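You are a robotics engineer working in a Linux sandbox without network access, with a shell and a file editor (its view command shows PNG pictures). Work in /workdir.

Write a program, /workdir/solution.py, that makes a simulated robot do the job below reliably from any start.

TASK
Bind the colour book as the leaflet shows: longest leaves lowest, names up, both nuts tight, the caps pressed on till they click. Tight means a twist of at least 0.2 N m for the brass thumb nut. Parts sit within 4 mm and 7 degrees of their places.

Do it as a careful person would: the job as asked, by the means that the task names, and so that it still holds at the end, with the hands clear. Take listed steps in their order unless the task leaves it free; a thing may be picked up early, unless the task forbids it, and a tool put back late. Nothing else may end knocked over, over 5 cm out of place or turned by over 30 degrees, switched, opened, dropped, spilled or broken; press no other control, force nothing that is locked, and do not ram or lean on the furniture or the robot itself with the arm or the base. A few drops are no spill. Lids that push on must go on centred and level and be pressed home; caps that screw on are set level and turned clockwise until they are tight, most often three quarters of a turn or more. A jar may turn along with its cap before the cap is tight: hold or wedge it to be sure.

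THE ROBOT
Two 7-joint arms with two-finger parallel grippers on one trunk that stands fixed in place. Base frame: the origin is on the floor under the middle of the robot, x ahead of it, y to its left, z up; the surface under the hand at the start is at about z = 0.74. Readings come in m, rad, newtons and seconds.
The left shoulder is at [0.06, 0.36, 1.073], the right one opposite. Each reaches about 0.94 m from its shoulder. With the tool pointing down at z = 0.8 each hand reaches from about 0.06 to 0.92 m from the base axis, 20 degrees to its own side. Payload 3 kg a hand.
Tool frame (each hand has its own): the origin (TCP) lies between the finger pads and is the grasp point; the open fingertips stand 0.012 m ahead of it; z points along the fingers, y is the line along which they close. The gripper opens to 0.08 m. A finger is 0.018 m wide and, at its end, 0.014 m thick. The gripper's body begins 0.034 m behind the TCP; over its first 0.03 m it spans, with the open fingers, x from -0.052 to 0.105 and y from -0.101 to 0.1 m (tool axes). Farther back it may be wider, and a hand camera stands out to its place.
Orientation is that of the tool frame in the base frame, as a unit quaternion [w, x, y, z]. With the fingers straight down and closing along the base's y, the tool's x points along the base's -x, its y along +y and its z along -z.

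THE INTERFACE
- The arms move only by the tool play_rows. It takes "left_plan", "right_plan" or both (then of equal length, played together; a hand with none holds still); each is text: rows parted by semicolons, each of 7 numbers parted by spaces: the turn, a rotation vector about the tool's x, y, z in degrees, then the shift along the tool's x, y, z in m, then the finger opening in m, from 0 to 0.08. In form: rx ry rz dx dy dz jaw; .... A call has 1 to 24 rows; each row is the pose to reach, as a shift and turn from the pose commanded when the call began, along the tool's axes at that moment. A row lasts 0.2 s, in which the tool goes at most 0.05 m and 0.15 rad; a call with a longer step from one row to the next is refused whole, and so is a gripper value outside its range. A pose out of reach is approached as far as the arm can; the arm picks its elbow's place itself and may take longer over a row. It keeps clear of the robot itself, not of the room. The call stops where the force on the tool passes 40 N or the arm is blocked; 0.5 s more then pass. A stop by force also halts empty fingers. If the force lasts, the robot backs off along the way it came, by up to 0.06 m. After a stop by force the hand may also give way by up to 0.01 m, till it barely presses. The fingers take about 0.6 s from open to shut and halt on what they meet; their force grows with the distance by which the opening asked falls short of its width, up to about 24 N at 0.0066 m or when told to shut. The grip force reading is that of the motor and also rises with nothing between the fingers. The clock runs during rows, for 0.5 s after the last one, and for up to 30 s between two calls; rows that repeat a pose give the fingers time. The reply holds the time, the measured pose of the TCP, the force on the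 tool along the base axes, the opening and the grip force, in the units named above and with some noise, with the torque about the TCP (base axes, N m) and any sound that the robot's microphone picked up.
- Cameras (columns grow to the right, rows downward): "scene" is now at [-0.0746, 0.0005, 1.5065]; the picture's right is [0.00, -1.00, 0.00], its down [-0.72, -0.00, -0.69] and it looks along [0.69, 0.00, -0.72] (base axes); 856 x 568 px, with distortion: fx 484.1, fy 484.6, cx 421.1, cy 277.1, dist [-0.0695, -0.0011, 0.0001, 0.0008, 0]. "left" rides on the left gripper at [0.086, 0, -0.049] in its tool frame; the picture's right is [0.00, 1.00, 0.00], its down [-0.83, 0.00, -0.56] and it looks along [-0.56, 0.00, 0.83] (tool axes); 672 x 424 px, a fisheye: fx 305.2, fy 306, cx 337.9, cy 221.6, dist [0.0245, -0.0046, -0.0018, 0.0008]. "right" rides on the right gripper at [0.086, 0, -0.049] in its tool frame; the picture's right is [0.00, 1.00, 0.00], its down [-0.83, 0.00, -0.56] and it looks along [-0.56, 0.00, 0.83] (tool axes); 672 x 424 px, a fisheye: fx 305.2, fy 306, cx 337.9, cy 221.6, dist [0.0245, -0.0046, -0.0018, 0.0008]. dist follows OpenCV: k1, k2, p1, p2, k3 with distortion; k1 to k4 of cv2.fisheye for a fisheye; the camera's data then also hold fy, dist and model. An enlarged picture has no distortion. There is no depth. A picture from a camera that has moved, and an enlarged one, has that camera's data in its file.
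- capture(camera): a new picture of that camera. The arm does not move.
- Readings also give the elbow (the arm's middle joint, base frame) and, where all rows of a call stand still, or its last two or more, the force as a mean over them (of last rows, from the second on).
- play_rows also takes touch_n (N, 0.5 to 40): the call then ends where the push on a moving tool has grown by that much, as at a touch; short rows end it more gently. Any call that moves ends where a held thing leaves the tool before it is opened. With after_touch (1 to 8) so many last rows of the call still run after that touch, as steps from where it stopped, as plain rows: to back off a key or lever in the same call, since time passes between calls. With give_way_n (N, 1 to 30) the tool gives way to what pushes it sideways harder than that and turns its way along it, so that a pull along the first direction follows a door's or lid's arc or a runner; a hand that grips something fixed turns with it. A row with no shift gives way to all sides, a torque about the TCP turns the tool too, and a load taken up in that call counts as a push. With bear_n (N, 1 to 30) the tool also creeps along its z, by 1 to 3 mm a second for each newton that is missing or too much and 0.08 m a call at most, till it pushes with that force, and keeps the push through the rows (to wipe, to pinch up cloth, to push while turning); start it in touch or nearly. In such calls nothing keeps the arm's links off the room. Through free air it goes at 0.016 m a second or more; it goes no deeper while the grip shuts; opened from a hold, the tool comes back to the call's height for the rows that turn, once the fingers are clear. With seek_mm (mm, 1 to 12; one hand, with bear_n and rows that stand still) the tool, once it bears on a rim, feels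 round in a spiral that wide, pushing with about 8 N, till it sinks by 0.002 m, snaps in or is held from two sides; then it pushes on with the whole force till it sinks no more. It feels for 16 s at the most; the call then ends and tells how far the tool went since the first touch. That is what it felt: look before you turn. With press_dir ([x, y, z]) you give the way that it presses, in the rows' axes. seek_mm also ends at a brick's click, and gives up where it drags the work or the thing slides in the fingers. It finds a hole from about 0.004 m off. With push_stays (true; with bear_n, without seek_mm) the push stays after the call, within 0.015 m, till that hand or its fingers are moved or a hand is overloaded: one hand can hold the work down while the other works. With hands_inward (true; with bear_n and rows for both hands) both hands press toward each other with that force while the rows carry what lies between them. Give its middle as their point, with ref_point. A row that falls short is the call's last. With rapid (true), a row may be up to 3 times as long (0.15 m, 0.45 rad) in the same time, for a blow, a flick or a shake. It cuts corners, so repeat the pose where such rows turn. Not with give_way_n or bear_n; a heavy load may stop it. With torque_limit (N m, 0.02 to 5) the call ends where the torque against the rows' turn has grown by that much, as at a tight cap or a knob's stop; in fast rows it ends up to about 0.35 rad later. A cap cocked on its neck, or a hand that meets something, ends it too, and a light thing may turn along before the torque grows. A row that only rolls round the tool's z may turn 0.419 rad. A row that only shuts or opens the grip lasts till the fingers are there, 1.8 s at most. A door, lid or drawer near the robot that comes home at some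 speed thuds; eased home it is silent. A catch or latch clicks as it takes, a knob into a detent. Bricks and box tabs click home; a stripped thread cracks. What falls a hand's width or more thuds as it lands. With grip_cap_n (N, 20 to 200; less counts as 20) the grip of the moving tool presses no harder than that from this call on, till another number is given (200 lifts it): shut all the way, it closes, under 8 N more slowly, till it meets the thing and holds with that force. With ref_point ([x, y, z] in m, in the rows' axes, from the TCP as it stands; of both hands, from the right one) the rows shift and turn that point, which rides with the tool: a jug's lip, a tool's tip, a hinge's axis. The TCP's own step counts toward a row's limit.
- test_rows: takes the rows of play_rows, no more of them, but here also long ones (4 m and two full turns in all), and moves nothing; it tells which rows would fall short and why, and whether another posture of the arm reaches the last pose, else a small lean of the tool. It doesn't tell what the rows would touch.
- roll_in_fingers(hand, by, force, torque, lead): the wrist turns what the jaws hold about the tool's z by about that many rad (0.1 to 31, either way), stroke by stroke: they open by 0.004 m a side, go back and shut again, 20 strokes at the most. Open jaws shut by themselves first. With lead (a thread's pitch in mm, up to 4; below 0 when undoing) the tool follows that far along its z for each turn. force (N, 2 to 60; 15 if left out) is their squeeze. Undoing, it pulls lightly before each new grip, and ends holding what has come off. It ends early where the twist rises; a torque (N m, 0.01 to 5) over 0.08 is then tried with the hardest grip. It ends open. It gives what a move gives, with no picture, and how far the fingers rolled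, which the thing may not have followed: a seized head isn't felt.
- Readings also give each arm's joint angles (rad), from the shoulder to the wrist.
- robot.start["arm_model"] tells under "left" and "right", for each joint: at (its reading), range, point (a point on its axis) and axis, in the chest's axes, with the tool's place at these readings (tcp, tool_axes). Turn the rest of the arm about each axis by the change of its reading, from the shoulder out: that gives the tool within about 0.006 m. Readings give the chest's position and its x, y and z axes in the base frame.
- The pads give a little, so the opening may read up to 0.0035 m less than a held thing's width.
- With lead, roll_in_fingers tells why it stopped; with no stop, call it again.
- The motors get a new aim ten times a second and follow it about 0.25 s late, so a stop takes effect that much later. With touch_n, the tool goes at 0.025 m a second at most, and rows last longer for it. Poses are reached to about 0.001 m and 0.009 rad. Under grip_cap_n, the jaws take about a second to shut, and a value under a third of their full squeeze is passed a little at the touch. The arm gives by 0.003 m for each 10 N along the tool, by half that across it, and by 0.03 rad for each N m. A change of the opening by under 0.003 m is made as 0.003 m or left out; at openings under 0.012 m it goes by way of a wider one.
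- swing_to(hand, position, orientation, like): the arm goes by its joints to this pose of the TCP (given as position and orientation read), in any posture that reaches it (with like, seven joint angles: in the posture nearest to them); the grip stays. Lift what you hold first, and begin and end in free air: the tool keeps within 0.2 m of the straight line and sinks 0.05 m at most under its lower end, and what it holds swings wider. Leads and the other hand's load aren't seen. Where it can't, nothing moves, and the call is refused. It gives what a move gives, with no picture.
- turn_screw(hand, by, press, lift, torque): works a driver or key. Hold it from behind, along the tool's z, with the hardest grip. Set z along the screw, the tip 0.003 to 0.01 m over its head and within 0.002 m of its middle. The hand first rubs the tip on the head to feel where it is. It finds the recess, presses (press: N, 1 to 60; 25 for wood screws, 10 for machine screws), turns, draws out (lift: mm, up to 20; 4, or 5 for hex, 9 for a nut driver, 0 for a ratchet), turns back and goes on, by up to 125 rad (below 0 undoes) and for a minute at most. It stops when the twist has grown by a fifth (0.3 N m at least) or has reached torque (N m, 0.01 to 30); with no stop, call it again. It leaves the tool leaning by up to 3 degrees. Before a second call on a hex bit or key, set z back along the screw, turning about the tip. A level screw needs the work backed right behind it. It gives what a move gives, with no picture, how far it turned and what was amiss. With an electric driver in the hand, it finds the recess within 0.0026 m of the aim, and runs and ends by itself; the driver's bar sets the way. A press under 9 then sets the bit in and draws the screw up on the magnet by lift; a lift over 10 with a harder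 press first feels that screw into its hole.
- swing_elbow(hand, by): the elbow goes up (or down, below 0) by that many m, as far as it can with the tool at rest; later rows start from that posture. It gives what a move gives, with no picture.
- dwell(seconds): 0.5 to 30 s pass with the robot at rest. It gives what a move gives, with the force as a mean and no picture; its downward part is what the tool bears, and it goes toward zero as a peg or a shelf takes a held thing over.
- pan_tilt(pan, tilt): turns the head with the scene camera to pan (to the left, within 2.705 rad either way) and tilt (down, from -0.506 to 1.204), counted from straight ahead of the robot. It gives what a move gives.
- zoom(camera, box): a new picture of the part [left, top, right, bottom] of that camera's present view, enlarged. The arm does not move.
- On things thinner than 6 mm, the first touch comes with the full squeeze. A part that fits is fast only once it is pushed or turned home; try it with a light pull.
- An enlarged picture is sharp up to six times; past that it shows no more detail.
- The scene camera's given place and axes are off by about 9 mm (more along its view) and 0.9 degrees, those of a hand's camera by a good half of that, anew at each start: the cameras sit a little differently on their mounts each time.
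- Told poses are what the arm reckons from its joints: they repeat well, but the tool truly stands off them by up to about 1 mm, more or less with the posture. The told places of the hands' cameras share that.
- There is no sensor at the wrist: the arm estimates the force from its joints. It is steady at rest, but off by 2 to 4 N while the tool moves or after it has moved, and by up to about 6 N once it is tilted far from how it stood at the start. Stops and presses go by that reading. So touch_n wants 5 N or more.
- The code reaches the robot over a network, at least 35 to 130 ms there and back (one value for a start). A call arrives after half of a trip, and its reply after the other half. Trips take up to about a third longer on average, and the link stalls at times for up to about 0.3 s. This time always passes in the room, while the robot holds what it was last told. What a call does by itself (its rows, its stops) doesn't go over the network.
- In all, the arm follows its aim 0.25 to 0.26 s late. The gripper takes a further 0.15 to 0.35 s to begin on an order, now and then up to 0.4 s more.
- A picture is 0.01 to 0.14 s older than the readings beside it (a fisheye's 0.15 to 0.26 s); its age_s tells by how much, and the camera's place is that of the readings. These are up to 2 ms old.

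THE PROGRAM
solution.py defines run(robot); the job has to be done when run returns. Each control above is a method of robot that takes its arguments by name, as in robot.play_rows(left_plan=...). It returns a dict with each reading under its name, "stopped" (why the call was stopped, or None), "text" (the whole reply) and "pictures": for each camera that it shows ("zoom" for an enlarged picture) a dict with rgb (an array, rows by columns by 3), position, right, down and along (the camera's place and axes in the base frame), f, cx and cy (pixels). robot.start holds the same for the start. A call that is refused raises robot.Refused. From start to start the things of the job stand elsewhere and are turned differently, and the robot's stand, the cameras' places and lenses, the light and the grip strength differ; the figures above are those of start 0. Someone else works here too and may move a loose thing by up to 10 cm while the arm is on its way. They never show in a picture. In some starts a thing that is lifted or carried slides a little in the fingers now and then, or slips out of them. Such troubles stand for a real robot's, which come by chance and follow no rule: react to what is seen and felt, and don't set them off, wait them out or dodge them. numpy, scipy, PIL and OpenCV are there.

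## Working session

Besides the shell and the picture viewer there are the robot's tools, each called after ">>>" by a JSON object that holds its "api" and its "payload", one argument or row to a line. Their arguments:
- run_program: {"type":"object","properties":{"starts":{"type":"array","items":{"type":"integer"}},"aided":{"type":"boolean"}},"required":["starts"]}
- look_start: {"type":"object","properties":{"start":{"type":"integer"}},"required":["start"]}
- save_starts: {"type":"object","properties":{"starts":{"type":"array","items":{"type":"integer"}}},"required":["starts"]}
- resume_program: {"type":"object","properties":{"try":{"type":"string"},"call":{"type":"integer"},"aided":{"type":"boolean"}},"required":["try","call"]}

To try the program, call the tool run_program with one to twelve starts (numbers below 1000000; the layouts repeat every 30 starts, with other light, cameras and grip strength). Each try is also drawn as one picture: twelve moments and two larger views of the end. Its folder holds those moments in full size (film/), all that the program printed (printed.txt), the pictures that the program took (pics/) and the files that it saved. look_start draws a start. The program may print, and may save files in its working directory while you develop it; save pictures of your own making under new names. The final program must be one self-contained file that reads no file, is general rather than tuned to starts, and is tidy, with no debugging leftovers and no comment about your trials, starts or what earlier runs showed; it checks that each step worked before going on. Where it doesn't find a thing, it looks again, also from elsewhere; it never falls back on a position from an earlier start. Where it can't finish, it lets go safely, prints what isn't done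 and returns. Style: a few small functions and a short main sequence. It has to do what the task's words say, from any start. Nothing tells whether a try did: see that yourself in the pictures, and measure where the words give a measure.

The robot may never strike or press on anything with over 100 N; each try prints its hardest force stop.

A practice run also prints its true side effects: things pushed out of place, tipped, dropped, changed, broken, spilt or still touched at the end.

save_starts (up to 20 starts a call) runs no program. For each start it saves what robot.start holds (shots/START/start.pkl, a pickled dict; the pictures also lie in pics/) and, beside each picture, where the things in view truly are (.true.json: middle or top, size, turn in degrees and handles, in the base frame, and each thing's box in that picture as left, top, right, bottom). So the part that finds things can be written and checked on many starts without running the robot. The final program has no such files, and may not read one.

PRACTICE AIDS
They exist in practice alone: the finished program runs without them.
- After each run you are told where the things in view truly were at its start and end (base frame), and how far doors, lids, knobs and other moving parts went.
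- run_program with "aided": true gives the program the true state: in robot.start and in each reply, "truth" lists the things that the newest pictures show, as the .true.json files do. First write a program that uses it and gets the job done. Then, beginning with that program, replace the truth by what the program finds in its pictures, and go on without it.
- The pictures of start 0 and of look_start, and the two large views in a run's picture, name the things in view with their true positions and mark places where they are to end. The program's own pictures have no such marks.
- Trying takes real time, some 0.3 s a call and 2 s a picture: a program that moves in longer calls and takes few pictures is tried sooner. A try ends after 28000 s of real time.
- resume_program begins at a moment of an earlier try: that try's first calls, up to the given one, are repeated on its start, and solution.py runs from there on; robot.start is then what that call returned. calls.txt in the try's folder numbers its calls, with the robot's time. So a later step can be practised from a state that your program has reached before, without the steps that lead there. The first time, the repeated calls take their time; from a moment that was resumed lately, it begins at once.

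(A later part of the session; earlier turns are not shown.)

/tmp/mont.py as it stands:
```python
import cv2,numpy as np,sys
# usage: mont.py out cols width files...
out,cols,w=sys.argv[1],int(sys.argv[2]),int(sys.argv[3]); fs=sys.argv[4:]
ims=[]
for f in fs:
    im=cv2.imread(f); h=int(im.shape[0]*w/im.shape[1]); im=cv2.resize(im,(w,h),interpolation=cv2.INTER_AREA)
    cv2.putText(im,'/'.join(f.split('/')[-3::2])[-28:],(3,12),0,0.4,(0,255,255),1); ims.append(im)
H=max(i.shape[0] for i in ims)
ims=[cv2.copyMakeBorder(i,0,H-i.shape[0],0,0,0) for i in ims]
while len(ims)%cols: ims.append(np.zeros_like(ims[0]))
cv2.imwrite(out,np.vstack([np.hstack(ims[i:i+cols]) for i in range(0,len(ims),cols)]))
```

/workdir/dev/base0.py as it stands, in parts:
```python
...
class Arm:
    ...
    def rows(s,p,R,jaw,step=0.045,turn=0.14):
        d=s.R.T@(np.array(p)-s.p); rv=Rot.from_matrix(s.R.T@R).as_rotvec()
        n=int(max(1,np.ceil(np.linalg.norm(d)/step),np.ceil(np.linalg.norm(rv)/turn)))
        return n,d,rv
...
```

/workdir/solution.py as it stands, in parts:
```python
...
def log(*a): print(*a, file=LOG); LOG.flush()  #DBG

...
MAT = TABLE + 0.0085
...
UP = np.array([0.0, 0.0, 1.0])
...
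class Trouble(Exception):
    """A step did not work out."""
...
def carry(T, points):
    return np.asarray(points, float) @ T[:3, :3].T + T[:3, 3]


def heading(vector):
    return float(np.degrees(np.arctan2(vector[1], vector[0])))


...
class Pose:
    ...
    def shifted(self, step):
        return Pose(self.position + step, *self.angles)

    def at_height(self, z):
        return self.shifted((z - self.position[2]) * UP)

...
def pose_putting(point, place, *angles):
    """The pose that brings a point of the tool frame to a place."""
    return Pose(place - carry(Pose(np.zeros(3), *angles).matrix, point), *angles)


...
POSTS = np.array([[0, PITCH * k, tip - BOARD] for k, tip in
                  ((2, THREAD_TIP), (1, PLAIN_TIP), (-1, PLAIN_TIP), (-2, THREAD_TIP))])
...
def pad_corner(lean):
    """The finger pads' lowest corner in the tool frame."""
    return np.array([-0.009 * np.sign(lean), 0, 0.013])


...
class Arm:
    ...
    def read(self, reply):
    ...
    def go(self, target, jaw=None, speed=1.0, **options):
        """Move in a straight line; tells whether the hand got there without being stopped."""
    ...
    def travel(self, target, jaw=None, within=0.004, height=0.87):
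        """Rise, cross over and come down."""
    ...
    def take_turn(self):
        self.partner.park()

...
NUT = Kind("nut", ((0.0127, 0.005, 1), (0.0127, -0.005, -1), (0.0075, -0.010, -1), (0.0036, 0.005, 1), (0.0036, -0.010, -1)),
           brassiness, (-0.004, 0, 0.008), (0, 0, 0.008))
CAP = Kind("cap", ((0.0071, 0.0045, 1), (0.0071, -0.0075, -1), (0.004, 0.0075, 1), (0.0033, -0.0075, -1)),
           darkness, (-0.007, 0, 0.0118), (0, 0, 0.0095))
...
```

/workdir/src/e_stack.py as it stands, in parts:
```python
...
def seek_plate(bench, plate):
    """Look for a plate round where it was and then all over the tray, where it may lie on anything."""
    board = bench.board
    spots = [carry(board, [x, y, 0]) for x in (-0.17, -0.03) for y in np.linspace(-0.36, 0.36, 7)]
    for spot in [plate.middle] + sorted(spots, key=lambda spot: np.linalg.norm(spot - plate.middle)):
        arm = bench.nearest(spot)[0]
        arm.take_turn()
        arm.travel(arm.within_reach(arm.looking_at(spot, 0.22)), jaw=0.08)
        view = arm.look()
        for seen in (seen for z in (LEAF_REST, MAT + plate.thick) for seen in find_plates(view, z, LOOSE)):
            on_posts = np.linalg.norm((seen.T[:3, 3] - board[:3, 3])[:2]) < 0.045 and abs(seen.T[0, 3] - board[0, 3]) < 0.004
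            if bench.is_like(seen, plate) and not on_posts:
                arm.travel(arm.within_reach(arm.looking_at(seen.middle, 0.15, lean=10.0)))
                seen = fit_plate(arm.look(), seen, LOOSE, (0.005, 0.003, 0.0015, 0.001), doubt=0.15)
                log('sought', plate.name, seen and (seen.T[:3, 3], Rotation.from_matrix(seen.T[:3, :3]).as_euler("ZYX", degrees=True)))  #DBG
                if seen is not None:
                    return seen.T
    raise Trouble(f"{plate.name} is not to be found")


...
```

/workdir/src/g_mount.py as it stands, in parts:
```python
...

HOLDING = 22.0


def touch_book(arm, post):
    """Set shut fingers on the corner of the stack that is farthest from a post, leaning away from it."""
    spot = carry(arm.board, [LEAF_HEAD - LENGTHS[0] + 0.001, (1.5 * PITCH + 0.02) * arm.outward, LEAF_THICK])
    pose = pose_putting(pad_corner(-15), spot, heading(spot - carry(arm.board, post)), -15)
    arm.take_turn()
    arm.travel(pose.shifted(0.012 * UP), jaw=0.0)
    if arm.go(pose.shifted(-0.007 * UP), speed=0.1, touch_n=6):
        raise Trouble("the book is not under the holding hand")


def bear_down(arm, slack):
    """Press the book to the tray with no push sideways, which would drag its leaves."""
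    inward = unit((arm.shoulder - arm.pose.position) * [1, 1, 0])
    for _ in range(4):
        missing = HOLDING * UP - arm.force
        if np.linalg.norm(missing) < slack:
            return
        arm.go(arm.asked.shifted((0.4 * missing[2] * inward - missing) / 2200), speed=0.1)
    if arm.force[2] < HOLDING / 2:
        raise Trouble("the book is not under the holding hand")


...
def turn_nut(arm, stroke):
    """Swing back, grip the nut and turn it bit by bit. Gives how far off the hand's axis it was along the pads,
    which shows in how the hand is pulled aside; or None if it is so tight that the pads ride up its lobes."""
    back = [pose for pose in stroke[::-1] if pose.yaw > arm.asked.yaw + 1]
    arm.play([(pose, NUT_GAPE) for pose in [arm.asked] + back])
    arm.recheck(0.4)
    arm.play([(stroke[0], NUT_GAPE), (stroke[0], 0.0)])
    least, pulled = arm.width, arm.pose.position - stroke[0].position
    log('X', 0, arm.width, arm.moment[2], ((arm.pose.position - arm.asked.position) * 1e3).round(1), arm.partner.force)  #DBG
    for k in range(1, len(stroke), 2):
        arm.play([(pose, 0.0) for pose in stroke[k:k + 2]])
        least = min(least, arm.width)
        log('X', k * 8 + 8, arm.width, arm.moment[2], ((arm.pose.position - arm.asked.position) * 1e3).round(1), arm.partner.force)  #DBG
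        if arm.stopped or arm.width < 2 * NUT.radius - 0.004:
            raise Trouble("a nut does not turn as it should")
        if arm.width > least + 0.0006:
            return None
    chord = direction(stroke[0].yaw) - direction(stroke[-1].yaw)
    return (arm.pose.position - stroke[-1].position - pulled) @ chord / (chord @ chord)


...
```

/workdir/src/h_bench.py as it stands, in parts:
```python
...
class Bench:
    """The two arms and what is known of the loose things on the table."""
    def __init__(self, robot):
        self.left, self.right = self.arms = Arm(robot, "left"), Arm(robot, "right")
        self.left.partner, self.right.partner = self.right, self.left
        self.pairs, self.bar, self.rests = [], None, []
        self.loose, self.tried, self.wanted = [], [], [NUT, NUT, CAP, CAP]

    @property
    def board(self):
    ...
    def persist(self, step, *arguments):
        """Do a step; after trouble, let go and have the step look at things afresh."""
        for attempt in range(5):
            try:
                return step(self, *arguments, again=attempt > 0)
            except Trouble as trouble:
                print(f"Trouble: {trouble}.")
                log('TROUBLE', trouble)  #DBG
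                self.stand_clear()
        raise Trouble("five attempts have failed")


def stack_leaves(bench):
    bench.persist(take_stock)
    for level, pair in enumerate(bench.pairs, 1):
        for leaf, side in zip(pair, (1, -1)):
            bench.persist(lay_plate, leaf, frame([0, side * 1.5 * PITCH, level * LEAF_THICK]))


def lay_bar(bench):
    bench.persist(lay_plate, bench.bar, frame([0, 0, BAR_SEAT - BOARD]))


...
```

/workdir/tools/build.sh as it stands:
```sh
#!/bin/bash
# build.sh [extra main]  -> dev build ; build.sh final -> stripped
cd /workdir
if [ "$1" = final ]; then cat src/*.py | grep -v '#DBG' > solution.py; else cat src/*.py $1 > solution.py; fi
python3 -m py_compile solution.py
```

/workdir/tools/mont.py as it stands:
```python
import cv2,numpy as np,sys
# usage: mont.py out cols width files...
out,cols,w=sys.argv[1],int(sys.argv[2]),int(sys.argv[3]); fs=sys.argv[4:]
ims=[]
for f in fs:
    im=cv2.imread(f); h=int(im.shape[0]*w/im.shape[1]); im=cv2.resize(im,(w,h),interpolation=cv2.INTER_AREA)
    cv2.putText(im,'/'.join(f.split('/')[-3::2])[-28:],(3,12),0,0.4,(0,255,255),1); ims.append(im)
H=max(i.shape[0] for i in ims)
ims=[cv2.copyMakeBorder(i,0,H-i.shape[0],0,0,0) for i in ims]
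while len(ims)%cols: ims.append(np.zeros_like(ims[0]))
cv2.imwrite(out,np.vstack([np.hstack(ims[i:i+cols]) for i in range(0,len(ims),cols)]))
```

View /tmp/s.png

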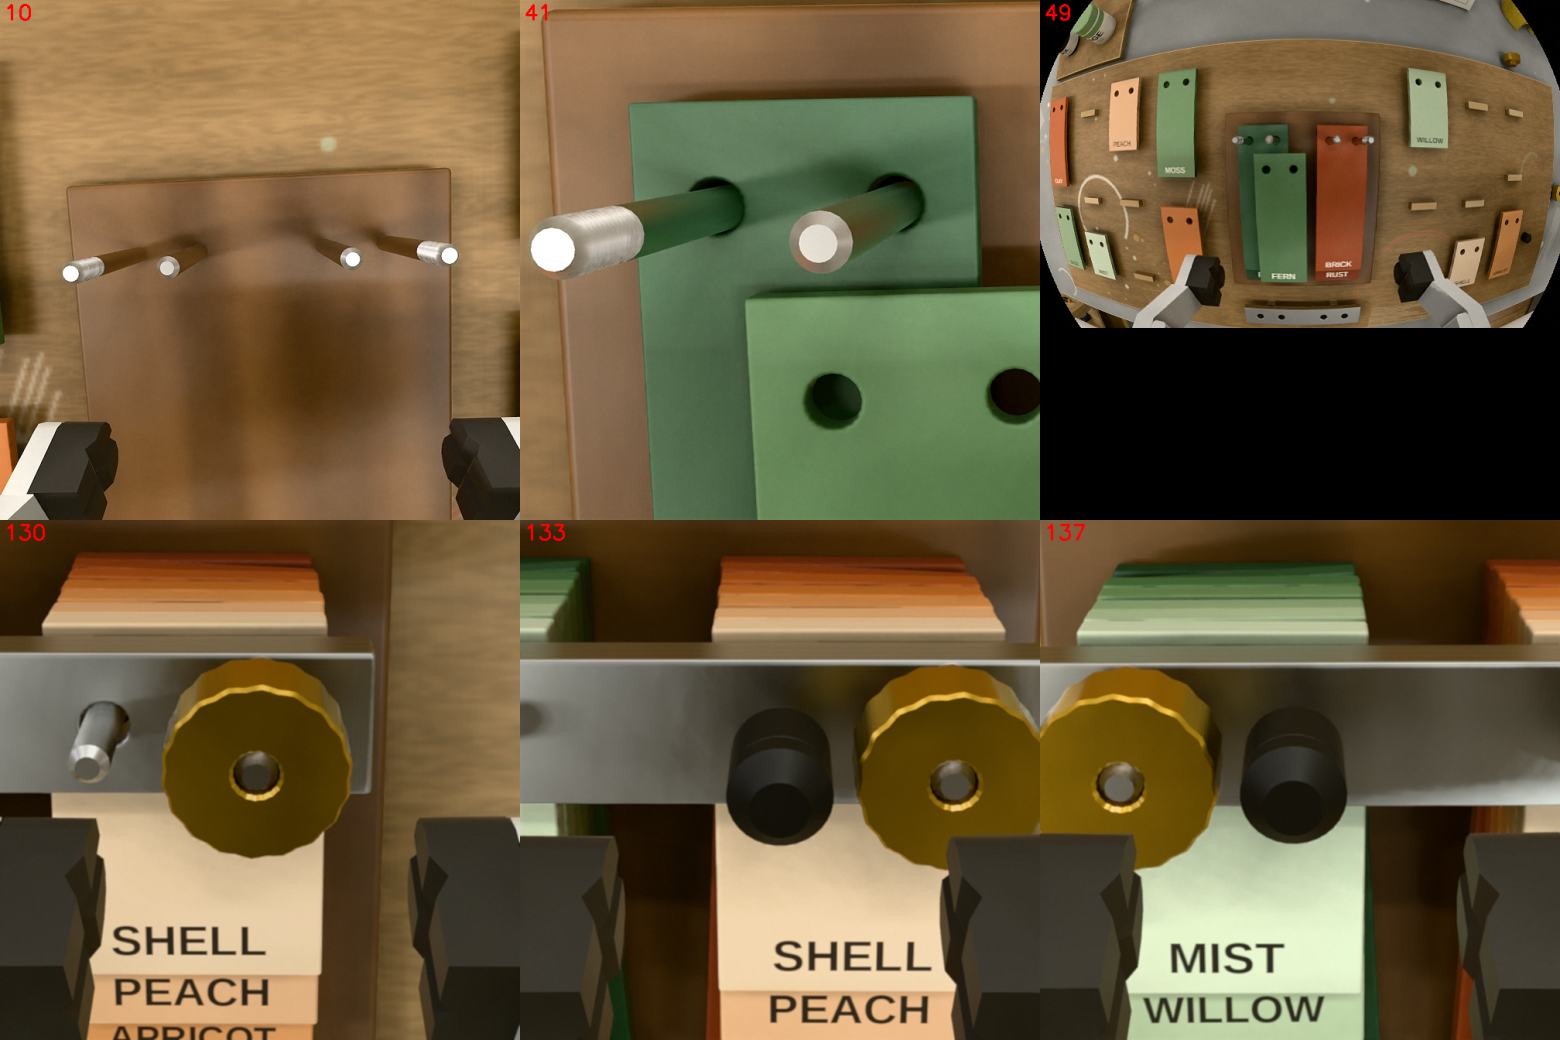

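```bash
cd /workdir
python3 - <<'E'
import re
p='/workdir/src/g_mount.py'; s=open(p).read()
old=s[s.index('HOLDING = 22.0'):s.index('def bear_down')]
new='''HOLDING = 28.0


def touch_board(arm, post):
    """Set shut fingers on the board's margin across from a post, leaning away from it."""
    spot = carry(arm.board, [-0.118, 0.083 * arm.outward, 0])
    pose = pose_putting(pad_corner(-15), spot, heading(spot - carry(arm.board, post)), -15)
    arm.take_turn()
    arm.travel(pose.shifted(0.018 * UP), jaw=0.0, within=0.0015)
    if arm.go(pose.shifted(-0.01 * UP), speed=0.1, touch_n=6):
        raise Trouble("the board is not under the holding hand")
    log('touched', (arm.pose.position - pose.position) * 1e3)  #DBG


'''
s=s.replace(old,new).replace('touch_book(','touch_board(')
s=s.replace('"""Press the book to the tray with no push sideways, which would drag its leaves."""','"""Press the board to the tray with no push sideways, which would drag it."""')
s=s.replace('raise Trouble("the book is not under the holding hand")','raise Trouble("the board is not under the holding hand")')
s=s.replace("arm.partner.force)  #DBG","arm.partner.force, arm.partner.pose.position)  #DBG")
open(p,'w').write(s)

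p='/workdir/src/e_stack.py'; s=open(p).read()
s=s.replace('''    """Look for a plate round where it was and then all over the tray, where it may lie on anything."""''','''    """Look for a plate round where it was lost and then all over the tray, where it may lie on anything."""''')
s=s.replace('''for spot in [plate.middle] + sorted(spots, key=lambda spot: np.linalg.norm(spot - plate.middle)):''','''for spot in [bench.mishap] + sorted(spots, key=lambda spot: np.linalg.norm(spot - bench.mishap)):''')
open(p,'w').write(s)

p='/workdir/src/h_bench.py'; s=open(p).read()
s=s.replace('''        self.loose, self.tried, self.wanted = [], [], [NUT, NUT, CAP, CAP]
''','''        self.loose, self.tried, self.wanted = [], [], [NUT, NUT, CAP, CAP]
        self.mishap = None
''')
s=s.replace('''                log('TROUBLE', trouble)  #DBG
''','''                log('TROUBLE', trouble)  #DBG
                self.mishap = min((arm.pose for arm in self.arms), key=lambda pose: pose.position[2]).at_height(MAT).position
''')
open(p,'w').write(s)
E
cat > dev/m23.py <<'E'


STATE = dict(wait=None, done=set())
_play, _pick_plate, _pick_part = Arm.play, pick_plate, pick_part

def arm_drop(key, choices):
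    if key not in STATE['done']:
        STATE['done'].add(key)
        STATE['wait'] = RNG.choice(choices)

def pick_plate(arm, plate, grip):
    held = _pick_plate(arm, plate, grip)
    arm_drop(id(plate), [0, 0, 0, 0, 0, 1])
    return held

def pick_part(hold):
    held = _pick_part(hold)
    if hold.yaw is not None:
        arm_drop(len(STATE['bench'].wanted), [0, 0, 0, 1, 2])
    return held

def play(self, rows, **options):
    level = np.linalg.norm((rows[-1][0].position - self.pose.position)[:2]) > 0.012
    if self.held and STATE['wait'] is not None and (level or STATE.get('begun')):
        STATE['begun'] = True
        STATE['wait'] -= 1
        if STATE['wait'] < 0:
            STATE['wait'], STATE['begun'] = None, False
            k = int(max(0, len(rows) - 3 - abs(RNG.normal(0, 0.35 * len(rows)))))
            self.held = 0.0
            _play(self, rows[:k] + [(pose, self.width + 0.008) for pose, _ in rows[k:k + 3]])
            log('DROP', k, len(rows), rows[k][0].position)
            STATE['dropped'] = True
            raise Trouble("dropped on purpose")
    _play(self, rows, **options)

_stand_clear = Bench.stand_clear
def stand_clear(self):
    _stand_clear(self)
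    if STATE.pop('dropped', None):
        STATE['n'] = STATE.get('n', 0) + 1
        r = self.left.robot.zoom(camera='scene', box=[250, 170, 640, 340])
        cv2.imwrite('drop%02d.jpg' % STATE['n'], r['pictures']['zoom']['rgb'][:, :, ::-1])
        log('DROPPIC', STATE['n'])

Arm.play, Bench.stand_clear = play, stand_clear
print = log

def run(robot):
    global RNG
    RNG = np.random.default_rng(int(abs(robot.start['left_position'][0]) * 1e4))
    bench = STATE['bench'] = Bench(robot)
    try:
        stack_leaves(bench)
        lay_bar(bench)
        for kind, post in zip((NUT, NUT, CAP, CAP), POSTS[[3, 0, 2, 1]]):
            bench.persist(put_on_post, kind, post)
            bench.wanted.remove(kind)
    except Trouble as trouble:
        log('FAILED', trouble)
    bench.stand_clear()
E
cp solution.py dev/solution_053.py; tools/build.sh dev/m23.py
```

```text
(no output)
```

>>> {"api": "run_program", "payload": {
  "starts": [1,3]
}}

```text
start 1: the program crashed; ended at 1 s after 1 calls; force stops 0; side effects: none; picture: runs/054_start1/film.png
truly, at the start (base frame, m): clay shade leaf middle [0.796, 0.322, 0.759], turned -90.0 degrees; sage shade leaf middle [0.653, 0.322, 0.759], turned -90.0 degrees; pine shade leaf middle [0.781, 0.248, 0.759], turned -90.0 degrees; mist shade leaf middle [0.638, 0.248, 0.759], turned -90.0 degrees; peach shade leaf middle [0.819, 0.174, 0.759], turned -90.0 degrees; brick shade leaf middle [0.676, 0.174, 0.759], turned -90.0 degrees; moss shade leaf middle [0.804, 0.1, 0.759], turned -90.0 degrees; amber shade leaf middle [0.661, 0.1, 0.759], turned -90.0 degrees; willow shade leaf middle [0.818, -0.16, 0.759], turned -90.0 degrees; ivy shade leaf middle [0.675, -0.16, 0.759], turned -90.0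 degrees; rust shade leaf middle [0.781, -0.234, 0.759], turned -90.0 degrees; shell shade leaf middle [0.638, -0.234, 0.759], turned -90.0 degrees; fern shade leaf middle [0.796, -0.308, 0.759], turned -90.0 degrees; apricot shade leaf middle [0.653, -0.308, 0.759], turned -90.0 degrees; clamp bar middle [0.588, -0.03, 0.76], turned -90.0 degrees; brass thumb nut middle [0.754, -0.488, 0.747], turned -30.0 degrees
truly, at the end (base frame, m): clay shade leaf middle [0.796, 0.322, 0.759], turned -90.0 degrees; sage shade leaf middle [0.653, 0.322, 0.759], turned -90.0 degrees; pine shade leaf middle [0.781, 0.248, 0.759], turned -90.0 degrees; mist shade leaf middle [0.638, 0.248, 0.759], turned -90.0 degrees; peach shade leaf middle [0.819, 0.174, 0.759], turned -90.0 degrees; brick shade leaf middle [0.676, 0.174, 0.759], turned -90.0 degrees; moss shade leaf middle [0.804, 0.1, 0.759], turned -90.0 degrees; amber shade leaf middle [0.661, 0.1, 0.759], turned -90.0 degrees; willow shade leaf middle [0.818, -0.16, 0.759], turned -90.0 degrees; ivy shade leaf middle [0.675, -0.16, 0.759], turned -90.0 degrees; rust shade leaf middle [0.781, -0.234, 0.759], turned -90.0 degrees; shell shade leaf middle [0.638, -0.234, 0.759], turned -90.0 degrees; fern shade leaf middle [0.796, -0.308, 0.759], turned -90.0 degrees; apricot shade leaf middle [0.653, -0.308, 0.759], turned -90.0 degrees; clamp bar middle [0.588, -0.03, 0.76], turned -90.0 degrees; brass thumb nut middle [0.754, -0.488, 0.747], turned -30.0 degrees
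py", line 1678, in run
    stack_leaves(bench)
    ~~~~~~~~~~~~^^^^^^^
  File "solution.py", line 1590, in stack_leaves
    bench.persist(take_stock)
    ~~~~~~~~~~~~~^^^^^^^^^^^^
  File "solution.py", line 1580, in persist
    return step(self, *arguments, again=attempt > 0)
  File "solution.py", line 808, in take_stock
    arm.take_turn()
    ~~~~~~~~~~~~~^^
  File "solution.py", line 643, in take_turn
    self.partner.park()
    ~~~~~~~~~~~~~~~~~^^
  File "solution.py", line 633, in park
    self.reach(self.pose.at_height(max(self.pose.position[2], 0.93)), within=0.015)
    ~~~~~~~~~~^^^^^^^^^^^^^^^^^^^^^^^^^^^^^^^^^^^^^^^^^^^^^^^^^^^^^^^^^^^^^^^^^^^^^
  File "solution.py", line 575, in reach
    self.go(target, jaw)
    ~~~~~~~^^^^^^^^^^^^^
  File "solution.py", line 558, in go
    self.play([(pose, jaw) for pose in poses + poses[-1:]][:24], **options)
    ~~~~~~~~~^^^^^^^^^^^^^^^^^^^^^^^^^^^^^^^^^^^^^^^^^^^^^^^^^^^^^^^^^^^^^^
  File "solution.py", line 1659, in play
    _play(self, rows, **options)
    ~~~~~^^^^^^^^^^^^^^^^^^^^^^^
  File "solution.py", line 548, in play
    r = self.reply; log('   ', self.side[0], len(rows), 'err', ((self.pose.position - rows[-1][0].position) * 1e3).round(1), round(self.pose.yaw - rows[-1][0].yaw, 1), round(self.pose.lean - rows[-1][0].lean, 1), 'at', self.pose.position, round(self.pose.yaw), round(self.pose.lean), round(self.pose.roll, 1), 'f', self.force, 'w', self.width, r[self.side + '_gripper_force'], 'j', np.round(r[self.side + '_joint angles'], 1), r['clock'], options or '', (self.stopped or '')[:70], {k: v for k, v in r.items() if k[:4] not in ('left', 'righ', 'ches', 'head', 'text', 'cloc', 'stop', 'pict', 'trut')} or '')  #DBG
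                    ~~~^^^^^^^^^^^^^^^^^^^^^^^^^^^^^^^^^^^^^^^^^^^^^^^^^^^^^^^^^^^^^^^^^^^^^^^^^^^^^^^^^^^^^^^^^^^^^^^^^^^^^^^^^^^^^^^^^^^^^^^^^^^^^^^^^^^^^^^^^^^^^^^^^^^^^^^^^^^^^^^^^^^^^^^^^^^^^^^^^^^^^^^^^^^^^^^^^^^^^^^^^^^^^^^^^^^^^^^^^^^^^^^^^^^^^^^^^^^^^^^^^^^^^^^^^^^^^^^^^^^^^^^^^^^^^^^^^^^^^^^^^^^^^^^^^^^^^^^^^^^^^^^^^^^^^^^^^^^^^^^^^^^^^^^^^^^^^^^^^^^^^^^^^^^^^^^^^^^^^^^^^^^^^^^^^^^^^^^^^^^^^^^^^^^^^^^^^^^^^^^^^^^^^^^^^^^^^^^^^^^^^^^^^^^^^^^^^^^^^^^^^^^^^^^^^^^^^^^^^^^^^^^^^^^^^^^^^^^^^^^^^^^^^^^^^^^^^^^^^^^^^^^^^^^^^^^^^^^^^^^^^^^^^^^^^^^^^^^^^^^^^^^^^^^^^^^^^^^^^^^^^^^^^^^^^^^^^^^^^^^^^^
  File "solution.py", line 18, in log
    def log(*a): print(*a, file=LOG); LOG.flush()  #DBG
                 ~~~~~^^^^^^^^^^^^^^
TypeError: log() got an unexpected keyword argument 'file'

start 3: the program crashed; ended at 1 s after 1 calls; force stops 0; side effects: none; picture: runs/054_start3/film.png
truly, at the start (base frame, m): clay shade leaf middle [0.796, 0.272, 0.759], turned -90.0 degrees; sage shade leaf middle [0.653, 0.272, 0.759], turned -90.0 degrees; pine shade leaf middle [0.781, 0.198, 0.759], turned -90.0 degrees; mist shade leaf middle [0.638, 0.198, 0.759], turned -90.0 degrees; peach shade leaf middle [0.819, 0.124, 0.759], turned -90.0 degrees; brick shade leaf middle [0.676, 0.124, 0.759], turned -90.0 degrees; moss shade leaf middle [0.804, 0.05, 0.759], turned -90.0 degrees; amber shade leaf middle [0.661, 0.05, 0.759], turned -90.0 degrees; willow shade leaf middle [0.818, -0.21, 0.759], turned -90.0 degrees; ivy shade leaf middle [0.675, -0.21, 0.759], turned -90.0 degrees; rust shade leaf middle [0.781, -0.284, 0.759], turned -90.0 degrees; shell shade leaf middle [0.638, -0.284, 0.759], turned -90.0 degrees; fern shade leaf middle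 [0.796, -0.358, 0.759], turned -90.0 degrees; apricot shade leaf middle [0.653, -0.358, 0.759], turned -90.0 degrees; clamp bar middle [0.588, -0.08, 0.76], turned -90.0 degrees; brass thumb nut middle [0.686, -0.528, 0.747], turned 53.0 degrees
truly, at the end (base frame, m): clay shade leaf middle [0.796, 0.272, 0.759], turned -90.0 degrees; sage shade leaf middle [0.653, 0.272, 0.759], turned -90.0 degrees; pine shade leaf middle [0.781, 0.198, 0.759], turned -90.0 degrees; mist shade leaf middle [0.638, 0.198, 0.759], turned -90.0 degrees; peach shade leaf middle [0.819, 0.124, 0.759], turned -90.0 degrees; brick shade leaf middle [0.676, 0.124, 0.759], turned -90.0 degrees; moss shade leaf middle [0.804, 0.05, 0.759], turned -90.0 degrees; amber shade leaf middle [0.661, 0.05, 0.759], turned -90.0 degrees; willow shade leaf middle [0.818, -0.21, 0.759], turned -90.0 degrees; ivy shade leaf middle [0.675, -0.21, 0.759], turned -90.0 degrees; rust shade leaf middle [0.781, -0.284, 0.759], turned -90.0 degrees; shell shade leaf middle [0.638, -0.284, 0.759], turned -90.0 degrees; fern shade leaf middle [0.796, -0.358, 0.759], turned -90.0 degrees; apricot shade leaf middle [0.653, -0.358, 0.759], turned -90.0 degrees; clamp bar middle [0.588, -0.08, 0.76], turned -90.0 degrees; brass thumb nut middle [0.686, -0.528, 0.747], turned 53.0 degrees
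py", line 1678, in run
    stack_leaves(bench)
    ~~~~~~~~~~~~^^^^^^^
  File "solution.py", line 1590, in stack_leaves
    bench.persist(take_stock)
    ~~~~~~~~~~~~~^^^^^^^^^^^^
  File "solution.py", line 1580, in persist
    return step(self, *arguments, again=attempt > 0)
  File "solution.py", line 808, in take_stock
    arm.take_turn()
    ~~~~~~~~~~~~~^^
  File "solution.py", line 643, in take_turn
    self.partner.park()
    ~~~~~~~~~~~~~~~~~^^
  File "solution.py", line 633, in park
    self.reach(self.pose.at_height(max(self.pose.position[2], 0.93)), within=0.015)
    ~~~~~~~~~~^^^^^^^^^^^^^^^^^^^^^^^^^^^^^^^^^^^^^^^^^^^^^^^^^^^^^^^^^^^^^^^^^^^^^
  File "solution.py", line 575, in reach
    self.go(target, jaw)
    ~~~~~~~^^^^^^^^^^^^^
  File "solution.py", line 558, in go
    self.play([(pose, jaw) for pose in poses + poses[-1:]][:24], **options)
    ~~~~~~~~~^^^^^^^^^^^^^^^^^^^^^^^^^^^^^^^^^^^^^^^^^^^^^^^^^^^^^^^^^^^^^^
  File "solution.py", line 1659, in play
    _play(self, rows, **options)
    ~~~~~^^^^^^^^^^^^^^^^^^^^^^^
  File "solution.py", line 548, in play
    r = self.reply; log('   ', self.side[0], len(rows), 'err', ((self.pose.position - rows[-1][0].position) * 1e3).round(1), round(self.pose.yaw - rows[-1][0].yaw, 1), round(self.pose.lean - rows[-1][0].lean, 1), 'at', self.pose.position, round(self.pose.yaw), round(self.pose.lean), round(self.pose.roll, 1), 'f', self.force, 'w', self.width, r[self.side + '_gripper_force'], 'j', np.round(r[self.side + '_joint angles'], 1), r['clock'], options or '', (self.stopped or '')[:70], {k: v for k, v in r.items() if k[:4] not in ('left', 'righ', 'ches', 'head', 'text', 'cloc', 'stop', 'pict', 'trut')} or '')  #DBG
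                    ~~~^^^^^^^^^^^^^^^^^^^^^^^^^^^^^^^^^^^^^^^^^^^^^^^^^^^^^^^^^^^^^^^^^^^^^^^^^^^^^^^^^^^^^^^^^^^^^^^^^^^^^^^^^^^^^^^^^^^^^^^^^^^^^^^^^^^^^^^^^^^^^^^^^^^^^^^^^^^^^^^^^^^^^^^^^^^^^^^^^^^^^^^^^^^^^^^^^^^^^^^^^^^^^^^^^^^^^^^^^^^^^^^^^^^^^^^^^^^^^^^^^^^^^^^^^^^^^^^^^^^^^^^^^^^^^^^^^^^^^^^^^^^^^^^^^^^^^^^^^^^^^^^^^^^^^^^^^^^^^^^^^^^^^^^^^^^^^^^^^^^^^^^^^^^^^^^^^^^^^^^^^^^^^^^^^^^^^^^^^^^^^^^^^^^^^^^^^^^^^^^^^^^^^^^^^^^^^^^^^^^^^^^^^^^^^^^^^^^^^^^^^^^^^^^^^^^^^^^^^^^^^^^^^^^^^^^^^^^^^^^^^^^^^^^^^^^^^^^^^^^^^^^^^^^^^^^^^^^^^^^^^^^^^^^^^^^^^^^^^^^^^^^^^^^^^^^^^^^^^^^^^^^^^^^^^^^^^^^^^^^^^^
  File "solution.py", line 18, in log
    def log(*a): print(*a, file=LOG); LOG.flush()  #DBG
                 ~~~~~^^^^^^^^^^^^^^
TypeError: log() got an unexpected keyword argument 'file'
```

```bash
cd /workdir && sed -i 's/^print = log$/import builtins\ndef print(*a, **k):\n    if k: builtins.print(*a, **k)/' dev/m23.py && tools/build.sh dev/m23.py
```

```text
(no output)
```

>>> {"api": "run_program", "payload": {
  "starts": [1,3]
}}

```text
start 1: the program ran to its end; ended at 771 s after 372 calls; force stops 0; side effects: none; picture: runs/055_start1/film.png
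truly, at the start (base frame, m): clay shade leaf middle [0.796, 0.322, 0.759], turned -90.0 degrees; sage shade leaf middle [0.653, 0.322, 0.759], turned -90.0 degrees; pine shade leaf middle [0.781, 0.248, 0.759], turned -90.0 degrees; mist shade leaf middle [0.638, 0.248, 0.759], turned -90.0 degrees; peach shade leaf middle [0.819, 0.174, 0.759], turned -90.0 degrees; brick shade leaf middle [0.676, 0.174, 0.759], turned -90.0 degrees; moss shade leaf middle [0.804, 0.1, 0.759], turned -90.0 degrees; amber shade leaf middle [0.661, 0.1, 0.759], turned -90.0 degrees; willow shade leaf middle [0.818, -0.16, 0.759], turned -90.0 degrees; ivy shade leaf middle [0.675, -0.16, 0.759], turned -90.0 degrees; rust shade leaf middle [0.781, -0.234, 0.759], turned -90.0 degrees; shell shade leaf middle [0.638, -0.234, 0.759], turned -90.0 degrees; fern shade leaf middle [0.796, -0.308, 0.759], turned -90.0 degrees; apricot shade leaf middle [0.653, -0.308, 0.759], turned -90.0 degrees; clamp bar middle [0.588, -0.03, 0.76], turned -90.0 degrees; brass thumb nut middle [0.754, -0.488, 0.747], turned -30.0 degrees
truly, at the end (base frame, m): clay shade leaf middle [0.796, 0.322, 0.759], turned -90.0 degrees; sage shade leaf middle [0.653, 0.322, 0.759], turned -90.0 degrees; pine shade leaf middle [0.719, 0.005, 0.763], turned -90.0 degrees; mist shade leaf middle [0.638, 0.248, 0.759], turned -90.0 degrees; peach shade leaf middle [0.819, 0.174, 0.759], turned -90.0 degrees; brick shade leaf middle [0.688, 0.063, 0.764], turned -90.0 degrees; moss shade leaf middle [0.804, 0.1, 0.759], turned -90.0 degrees; amber shade leaf middle [0.661, 0.1, 0.759], turned -91.0 degrees; willow shade leaf middle [0.816, -0.158, 0.759], turned -90.0 degrees; ivy shade leaf middle [0.726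, 0.006, 0.768], turned -90.0 degrees; rust shade leaf middle [0.719, -0.065, 0.763], turned 90.0 degrees; shell shade leaf middle [0.638, -0.234, 0.759], turned -90.0 degrees; fern shade leaf middle [0.796, -0.308, 0.759], turned -90.0 degrees; apricot shade leaf middle [0.653, -0.308, 0.759], turned -90.0 degrees; clamp bar middle [0.588, -0.03, 0.76], turned -90.0 degrees; brass thumb nut middle [0.754, -0.488, 0.747], turned -30.0 degrees

start 3: the program ran to its end; ended at 718 s after 356 calls; force stops 1, the hardest at 55 N; side effects: none; picture: runs/055_start3/film.png
truly, at the start (base frame, m): clay shade leaf middle [0.796, 0.272, 0.759], turned -90.0 degrees; sage shade leaf middle [0.653, 0.272, 0.759], turned -90.0 degrees; pine shade leaf middle [0.781, 0.198, 0.759], turned -90.0 degrees; mist shade leaf middle [0.638, 0.198, 0.759], turned -90.0 degrees; peach shade leaf middle [0.819, 0.124, 0.759], turned -90.0 degrees; brick shade leaf middle [0.676, 0.124, 0.759], turned -90.0 degrees; moss shade leaf middle [0.804, 0.05, 0.759], turned -90.0 degrees; amber shade leaf middle [0.661, 0.05, 0.759], turned -90.0 degrees; willow shade leaf middle [0.818, -0.21, 0.759], turned -90.0 degrees; ivy shade leaf middle [0.675, -0.21, 0.759], turned -90.0 degrees; rust shade leaf middle [0.781, -0.284, 0.759], turned -90.0 degrees; shell shade leaf middle [0.638, -0.284, 0.759], turned -90.0 degrees; fern shade leaf middle [0.796, -0.358, 0.759], turned -90.0 degrees; apricot shade leaf middle [0.653, -0.358, 0.759], turned -90.0 degrees; clamp bar middle [0.588, -0.08, 0.76], turned -90.0 degrees; brass thumb nut middle [0.686, -0.528, 0.747], turned 53.0 degrees
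truly, at the end (base frame, m): clay shade leaf middle [0.796, 0.272, 0.759], turned -90.0 degrees; sage shade leaf middle [0.653, 0.272, 0.759], turned -90.0 degrees; pine shade leaf middle [0.72, -0.049, 0.763], turned -89.0 degrees; mist shade leaf middle [0.638, 0.198, 0.759], turned -90.0 degrees; peach shade leaf middle [0.819, 0.124, 0.759], turned -90.0 degrees; brick shade leaf middle [0.69, 0.019, 0.761], turned 90.0 degrees; moss shade leaf middle [0.804, 0.05, 0.759], turned -90.0 degrees; amber shade leaf middle [0.661, 0.05, 0.759], turned -90.0 degrees; willow shade leaf middle [0.818, -0.21, 0.759], turned -90.0 degrees; ivy shade leaf middle [0.727, -0.051, 0.768], turned -87.0 degrees; rust shade leaf middle [0.719, -0.118, 0.763], turned -91.0 degrees; shell shade leaf middle [0.638, -0.284, 0.759], turned -90.0 degrees; fern shade leaf middle [0.796, -0.358, 0.759], turned -90.0 degrees; apricot shade leaf middle [0.653, -0.358, 0.759], turned -90.0 degrees; clamp bar middle [0.588, -0.08, 0.76], turned -90.0 degrees; brass thumb nut middle [0.686, -0.528, 0.747], turned 53.0 degrees
```

```bash
cd /workdir; for r in 055_start1 055_start3; do echo == $r; grep -a -E "TROUBLE|PLATE|DROP |sought|FAILED|^grip|seated|stopped" runs/$r/log.txt | cut -c1-170 | sed -E 's/([0-9]\.[0-9]{3})[0-9]+/\1/g; s/ +/ /g'; done; python3 tools/mont.py /tmp/d.png 2 780 runs/055_start1/drop*.jpg runs/055_start3/drop*.jpg
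```

```text
== 055_start1
PLATE a leaf of 156 mm [0. 0.036 0.005] False
grip left [-0.05 0. -0.008] 25 0.0 0
DROP 4 9 [0.728 0.063 0.837]
TROUBLE dropped on purpose
PLATE a leaf of 156 mm [0. 0.036 0.005] True
 seated None [0. 0.5 0.04 0.56 0.41]
sought a leaf of 156 mm (array([0.775, 0.058, 0.766]), array([-0.201, 0.139, 2.663]))
grip left [-0.05 0. -0.008] 25 0.0 0
 l 4 err [-0.2 0.1 5.5] -0.1 -0.1 at [0.727 0.057 0.778] 0 25 2.1 f [0.2 0.3 2.7] w 0.058 0.0 j [ 0.4 0.9 0. 1.6 -0.7 0.3 -2.1] 143.4 {'touch_n': 10} stoppe
 seated [-0.022 0.066 0.194 0.728 -0.658 -1.017] [1. 0.96 0.93 0.84 0.84]
PLATE a leaf of 156 mm [ 0. -0.036 0.005] False
grip right [-0.05 0. -0.008] 25 0.0 0
DROP 1 8 [ 0.770 -0.184 0.837]
TROUBLE dropped on purpose
PLATE a leaf of 156 mm [ 0. -0.036 0.005] True
 seated None [0. 0.31 0.15 0.5 0.53]
sought a leaf of 156 mm (array([ 0.818, -0.225, 0.764 ]), array([-2.717, 0.316, -1.262]))
grip right [-0.05 0. -0.008] 25 0.0 0
 seated [ 0.009 -0.339 0.252 0.573 -0.465 -0.999] [1. 0.96 0.88 0.81 0.78]
PLATE a leaf of 141 mm [0. 0.036 0.01 ] False
grip right [-0.05 0. -0.008] 25 0.0 0
DROP 0 7 [ 0.688 -0.139 0.839]
TROUBLE dropped on purpose
PLATE a leaf of 141 mm [0. 0.036 0.01 ] True
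 seated [-0.176 -0.566 0.187 0.363 -0.603 -6.042 ] [1. 0.96 1. 0.75 0.84]
sought a leaf of 141 mm (array([ 0.737, -0.125, 0.765]), array([5.398, 0.055, 4.607]))
grip right [-0.05 0. -0.008] 25 0.0 0
 r 4 err [-0.3 0.2 4.9] 0.1 0.1 at [ 0.69 -0.130 0.777] 5 25 5.0 f [-0.2 -1.1 1.3] w 0.058 0.0 j [ 0.3 0.8 -0. 2. -0.5 -0. -2.4] 311.6 {'touch_n': 10} st
 r 5 err [ 0.4 -0.5 -32.4] 0.1 0.1 at [ 0.690 -0.131 0.810] 5 25 4.9 f [-0.2 -0.6 -2. ] w 0.0 23.2 j [ 0.3 0.7 0. 2. -0.5 0. -2.5] 316.0 stopped in row 2
TROUBLE a part slipped out of the fingers
PLATE a leaf of 141 mm [0. 0.036 0.01 ] True
 seated [-0.133 -0.419 0.235 0.348 -0.479 -5.679] [1. 0.93 1. 0.78 0.88]
sought a leaf of 141 mm (array([ 0.735, -0.114, 0.767 ]), array([ 8.153, -0.498, 6.002]))
grip right [-0.05 0. -0.008] 25 0.0 0
 r 4 err [ 0.7 -0.3 3.9] -0.0 0.0 at [ 0.690 -0.123 0.777] 8 26 6.4 f [-0.9 0. -0.6] w 0.058 0.1 j [ 0.2 0.8 0.1 1.9 -0.7 -0. -2.3] 347.5 {'touch_n': 10} s
 seated [-0.053 0.328 0.235 0.517 -0.047 -0.651] [1. 0.92 1. 0.84 0.84]
PLATE a leaf of 141 mm [ 0. -0.036 0.01 ] False
grip left [-0.05 0. -0.008] 25 0.0 0
DROP 2 9 [0.694 0.073 0.839]
TROUBLE dropped on purpose
PLATE a leaf of 141 mm [ 0. -0.036 0.01 ] True
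 seated [ 0.140 -0.224 0.196 0.242 0.320 -6.043] [0.82 1. 0.96 0.84 0.81]
sought a leaf of 141 mm (array([0.743, 0.061, 0.766]), array([0.000, 0.300, 1.413 ]))
grip left [-0.05 0. -0.008] 25 0.0 0
 l 4 err [-0.2 -0.1 13.5] -0.2 0.2 at [0.695 0.060 0.787] 0 25 1.1 f [ 0.2 -1.4 1.4] w 0.058 0.3 j [ 0.5 0.8 -0.1 1.8 -0.7 0.2 -2.1] 436.1 {'touch_n': 10} stop
TROUBLE a leaf of 141 mm is not to be gripped
PLATE a leaf of 141 mm [ 0. -0.036 0.01 ] True
 seated [ 0.111 -0.282 0.175 0.277 0.474 -5.925] [0.86 1. 0.92 0.78 0.81]
sought a leaf of 141 mm None
sought a leaf of 141 mm None
TROUBLE a leaf of 141 mm is not to be found
PLATE a leaf of 141 mm [ 0. -0.036 0.01 ] True
 seated [ 0.116 -0.331 0.192 0.246 0.693 -6.062] [0.82 1. 0.96 0.81 0.78]
sought a leaf of 141 mm None
TROUBLE a leaf of 141 mm is not to be found
PLATE a leaf of 141 mm [ 0. -0.036 0.01 ] True
 seated [ 0.086 -0.186 0.199 0.392 0.616 -5.640] [0.95 1. 0.92 0.81 0.69]
sought a leaf of 141 mm (array([0.743, 0.061 , 0.766]), array([0.039, 0.28 , 1.281]))
grip left [-0.05 0. -0.008] 25 0.0 0
 l 4 err [ 0.4 -0.5 13.5] -0.1 0.3 at [0.695 0.059 0.787] 0 25 0.9 f [ 0.8 -0.2 2.7] w 0.058 0.0 j [ 0.4 0.8 0. 1.8 -0.8 0.3 -2. ] 762.6 {'touch_n': 10} stop
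TROUBLE a leaf of 141 mm is not to be gripped
FAILED five attempts have failed
== 055_start3
PLATE a leaf of 156 mm [0. 0.036 0.005] False
grip left [-0.05 0. -0.008] 25 0.0 0
DROP 5 9 [ 0.713 -0.024 0.837]
TROUBLE dropped on purpose
PLATE a leaf of 156 mm [0. 0.036 0.005] True
 seated None [0. 0.12 0.04 0.53 0.47]
sought a leaf of 156 mm (array([ 0.765, -0.006, 0.765]), array([ 0.640, 0.155, -0.365]))
grip right [-0.05 0. -0.008] 25 0.0 0
 seated [-0.014 -0.153 0.221 -0.444 0.279 -1.298] [1. 0.96 1. 0.81 0.72]
PLATE a leaf of 156 mm [ 0. -0.036 0.005] False
grip right [-0.05 0. -0.008] 25 0.0 0
DROP 4 8 [ 0.716 -0.133 0.837]
TROUBLE dropped on purpose
PLATE a leaf of 156 mm [ 0. -0.036 0.005] True
 seated None [0. 0.42 0.12 0.62 0.53]
sought a leaf of 156 mm (array([ 0.757, -0.125, 0.765]), array([-0.143, 0.267, 0.847 ]))
grip right [-0.05 0. -0.008] 25 0.0 0
 r 5 err [ 0. -1.2 -0.4] 0.0 -0.2 at [ 0.712 -0.125 0.840] 0 25 1.1 f [-0.1 -0.2 0.6] w 0.0 25.9 j [ 0.3 0.6 0. 1.9 -0.6 0.2 -2.2] 290.6 stopped in row 4 (
TROUBLE a part slipped out of the fingers
PLATE a leaf of 156 mm [ 0. -0.036 0.005] True
 seated None [0. 0.35 0.19 0.41 0.41]
sought a leaf of 156 mm (array([ 0.763, -0.124, 0.764]), array([-1.538, 0.929, 0.273]))
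grip right [-0.05 0. -0.008] 25 0.0 0
 seated [-0.008 -0.436 0.141 0.961 0.183 -1.068] [1. 1. 0.96 0.84 0.91]
PLATE a leaf of 141 mm [0. 0.036 0.01 ] False
grip right [-0.05 0. -0.008] 25 0.0 0
DROP 1 7 [ 0.693 -0.146 0.837]
TROUBLE dropped on purpose
PLATE a leaf of 141 mm [0. 0.036 0.01 ] True
 seated [-0.097 -0.192 0.362 -0.495 -0.588 -5.464] [1. 0.85 1. 0.75 0.84]
sought a leaf of 141 mm (array([ 0.741, -0.136, 0.770]), array([0.099, 0.910, 0.157]))
grip right [-0.05 0. -0.008] 25 0.0 0
 r 4 err [ 0.2 -0.1 1.5] -0.3 0.2 at [ 0.694 -0.137 0.780] 0 24 0.2 f [-0.1 -0.4 1.7] w 0.059 0.7 j [ 0.4 0.7 -0.1 1.9 -0.6 0.1 -2.3] 412.8 {'touch_n': 10} st
 seated [-0.022 0.192 0.556 -0.393 0.052 -1.198] [1. 0.96 1. 0.78 0.88]
PLATE a leaf of 141 mm [ 0. -0.036 0.01 ] False
grip left [-0.05 0. -0.008] 25 0.0 0
DROP 3 9 [ 0.697 -0.015 0.837]
TROUBLE dropped on purpose
PLATE a leaf of 141 mm [ 0. -0.036 0.01 ] True
 seated [ 0.047 -0.800 0.454 -0.244 -0.033 -5.64 ] [0.91 1. 0.92 0.78 0.75]
TROUBLE a leaf of 141 mm is not to be found
PLATE a leaf of 141 mm [ 0. -0.036 0.01 ] True
 seated [ 0.054 -0.697 0.413 -0.242 -0.156 -5.510] [1. 1. 0.92 0.84 0.75]
sought a leaf of 141 mm (array([0.745, 0.016, 0.758]), array([-0.178, 0.332 , 10.704]))
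grip left [-0.05 0. -0.008] 25 0.0 0
TROUBLE the left hand does not get to [0.698 0.017 0.78 ]
PLATE a leaf of 141 mm [ 0. -0.036 0.01 ] True
 seated [ 0.038 -0.774 0.474 -0.305 -0.264 -5.424] [0.82 1. 0.88 0.72 0.72]
sought a leaf of 141 mm (array([0.745, 0.016, 0.758]), array([-1.031, -6.110, 11.768]))
grip left [-0.05 0. -0.008] 25 0.0 0
TROUBLE the left hand does not get to [0.698 0.019 0.776]
 l 2 err [1.2 1.4 0.4] 0.4 0.3 at [0.701 0.017 0.788] -1 31 9.6 f [ 0.8 -0.3 -0.2] w 0.06 0.1 j [ 0.6 0.8 -0.2 1.7 -0.9 0.4 -1.8] 677.8 stopped in row 1 (left h
PLATE a leaf of 141 mm [ 0. -0.036 0.01 ] True
 seated [ 0.061 -0.393 0.228 -0.252 0.150 -4.965] [0.91 1. 0.92 0.88 0.75]
sought a leaf of 141 mm (array([0.745, 0.016, 0.759]), array([-0.026, -0.349, 22.631]))
grip left [-0.05 0. -0.008] 25 0.0 0
TROUBLE the left hand does not get to [0.698 0.015 0.782]
FAILED five attempts have failed
```

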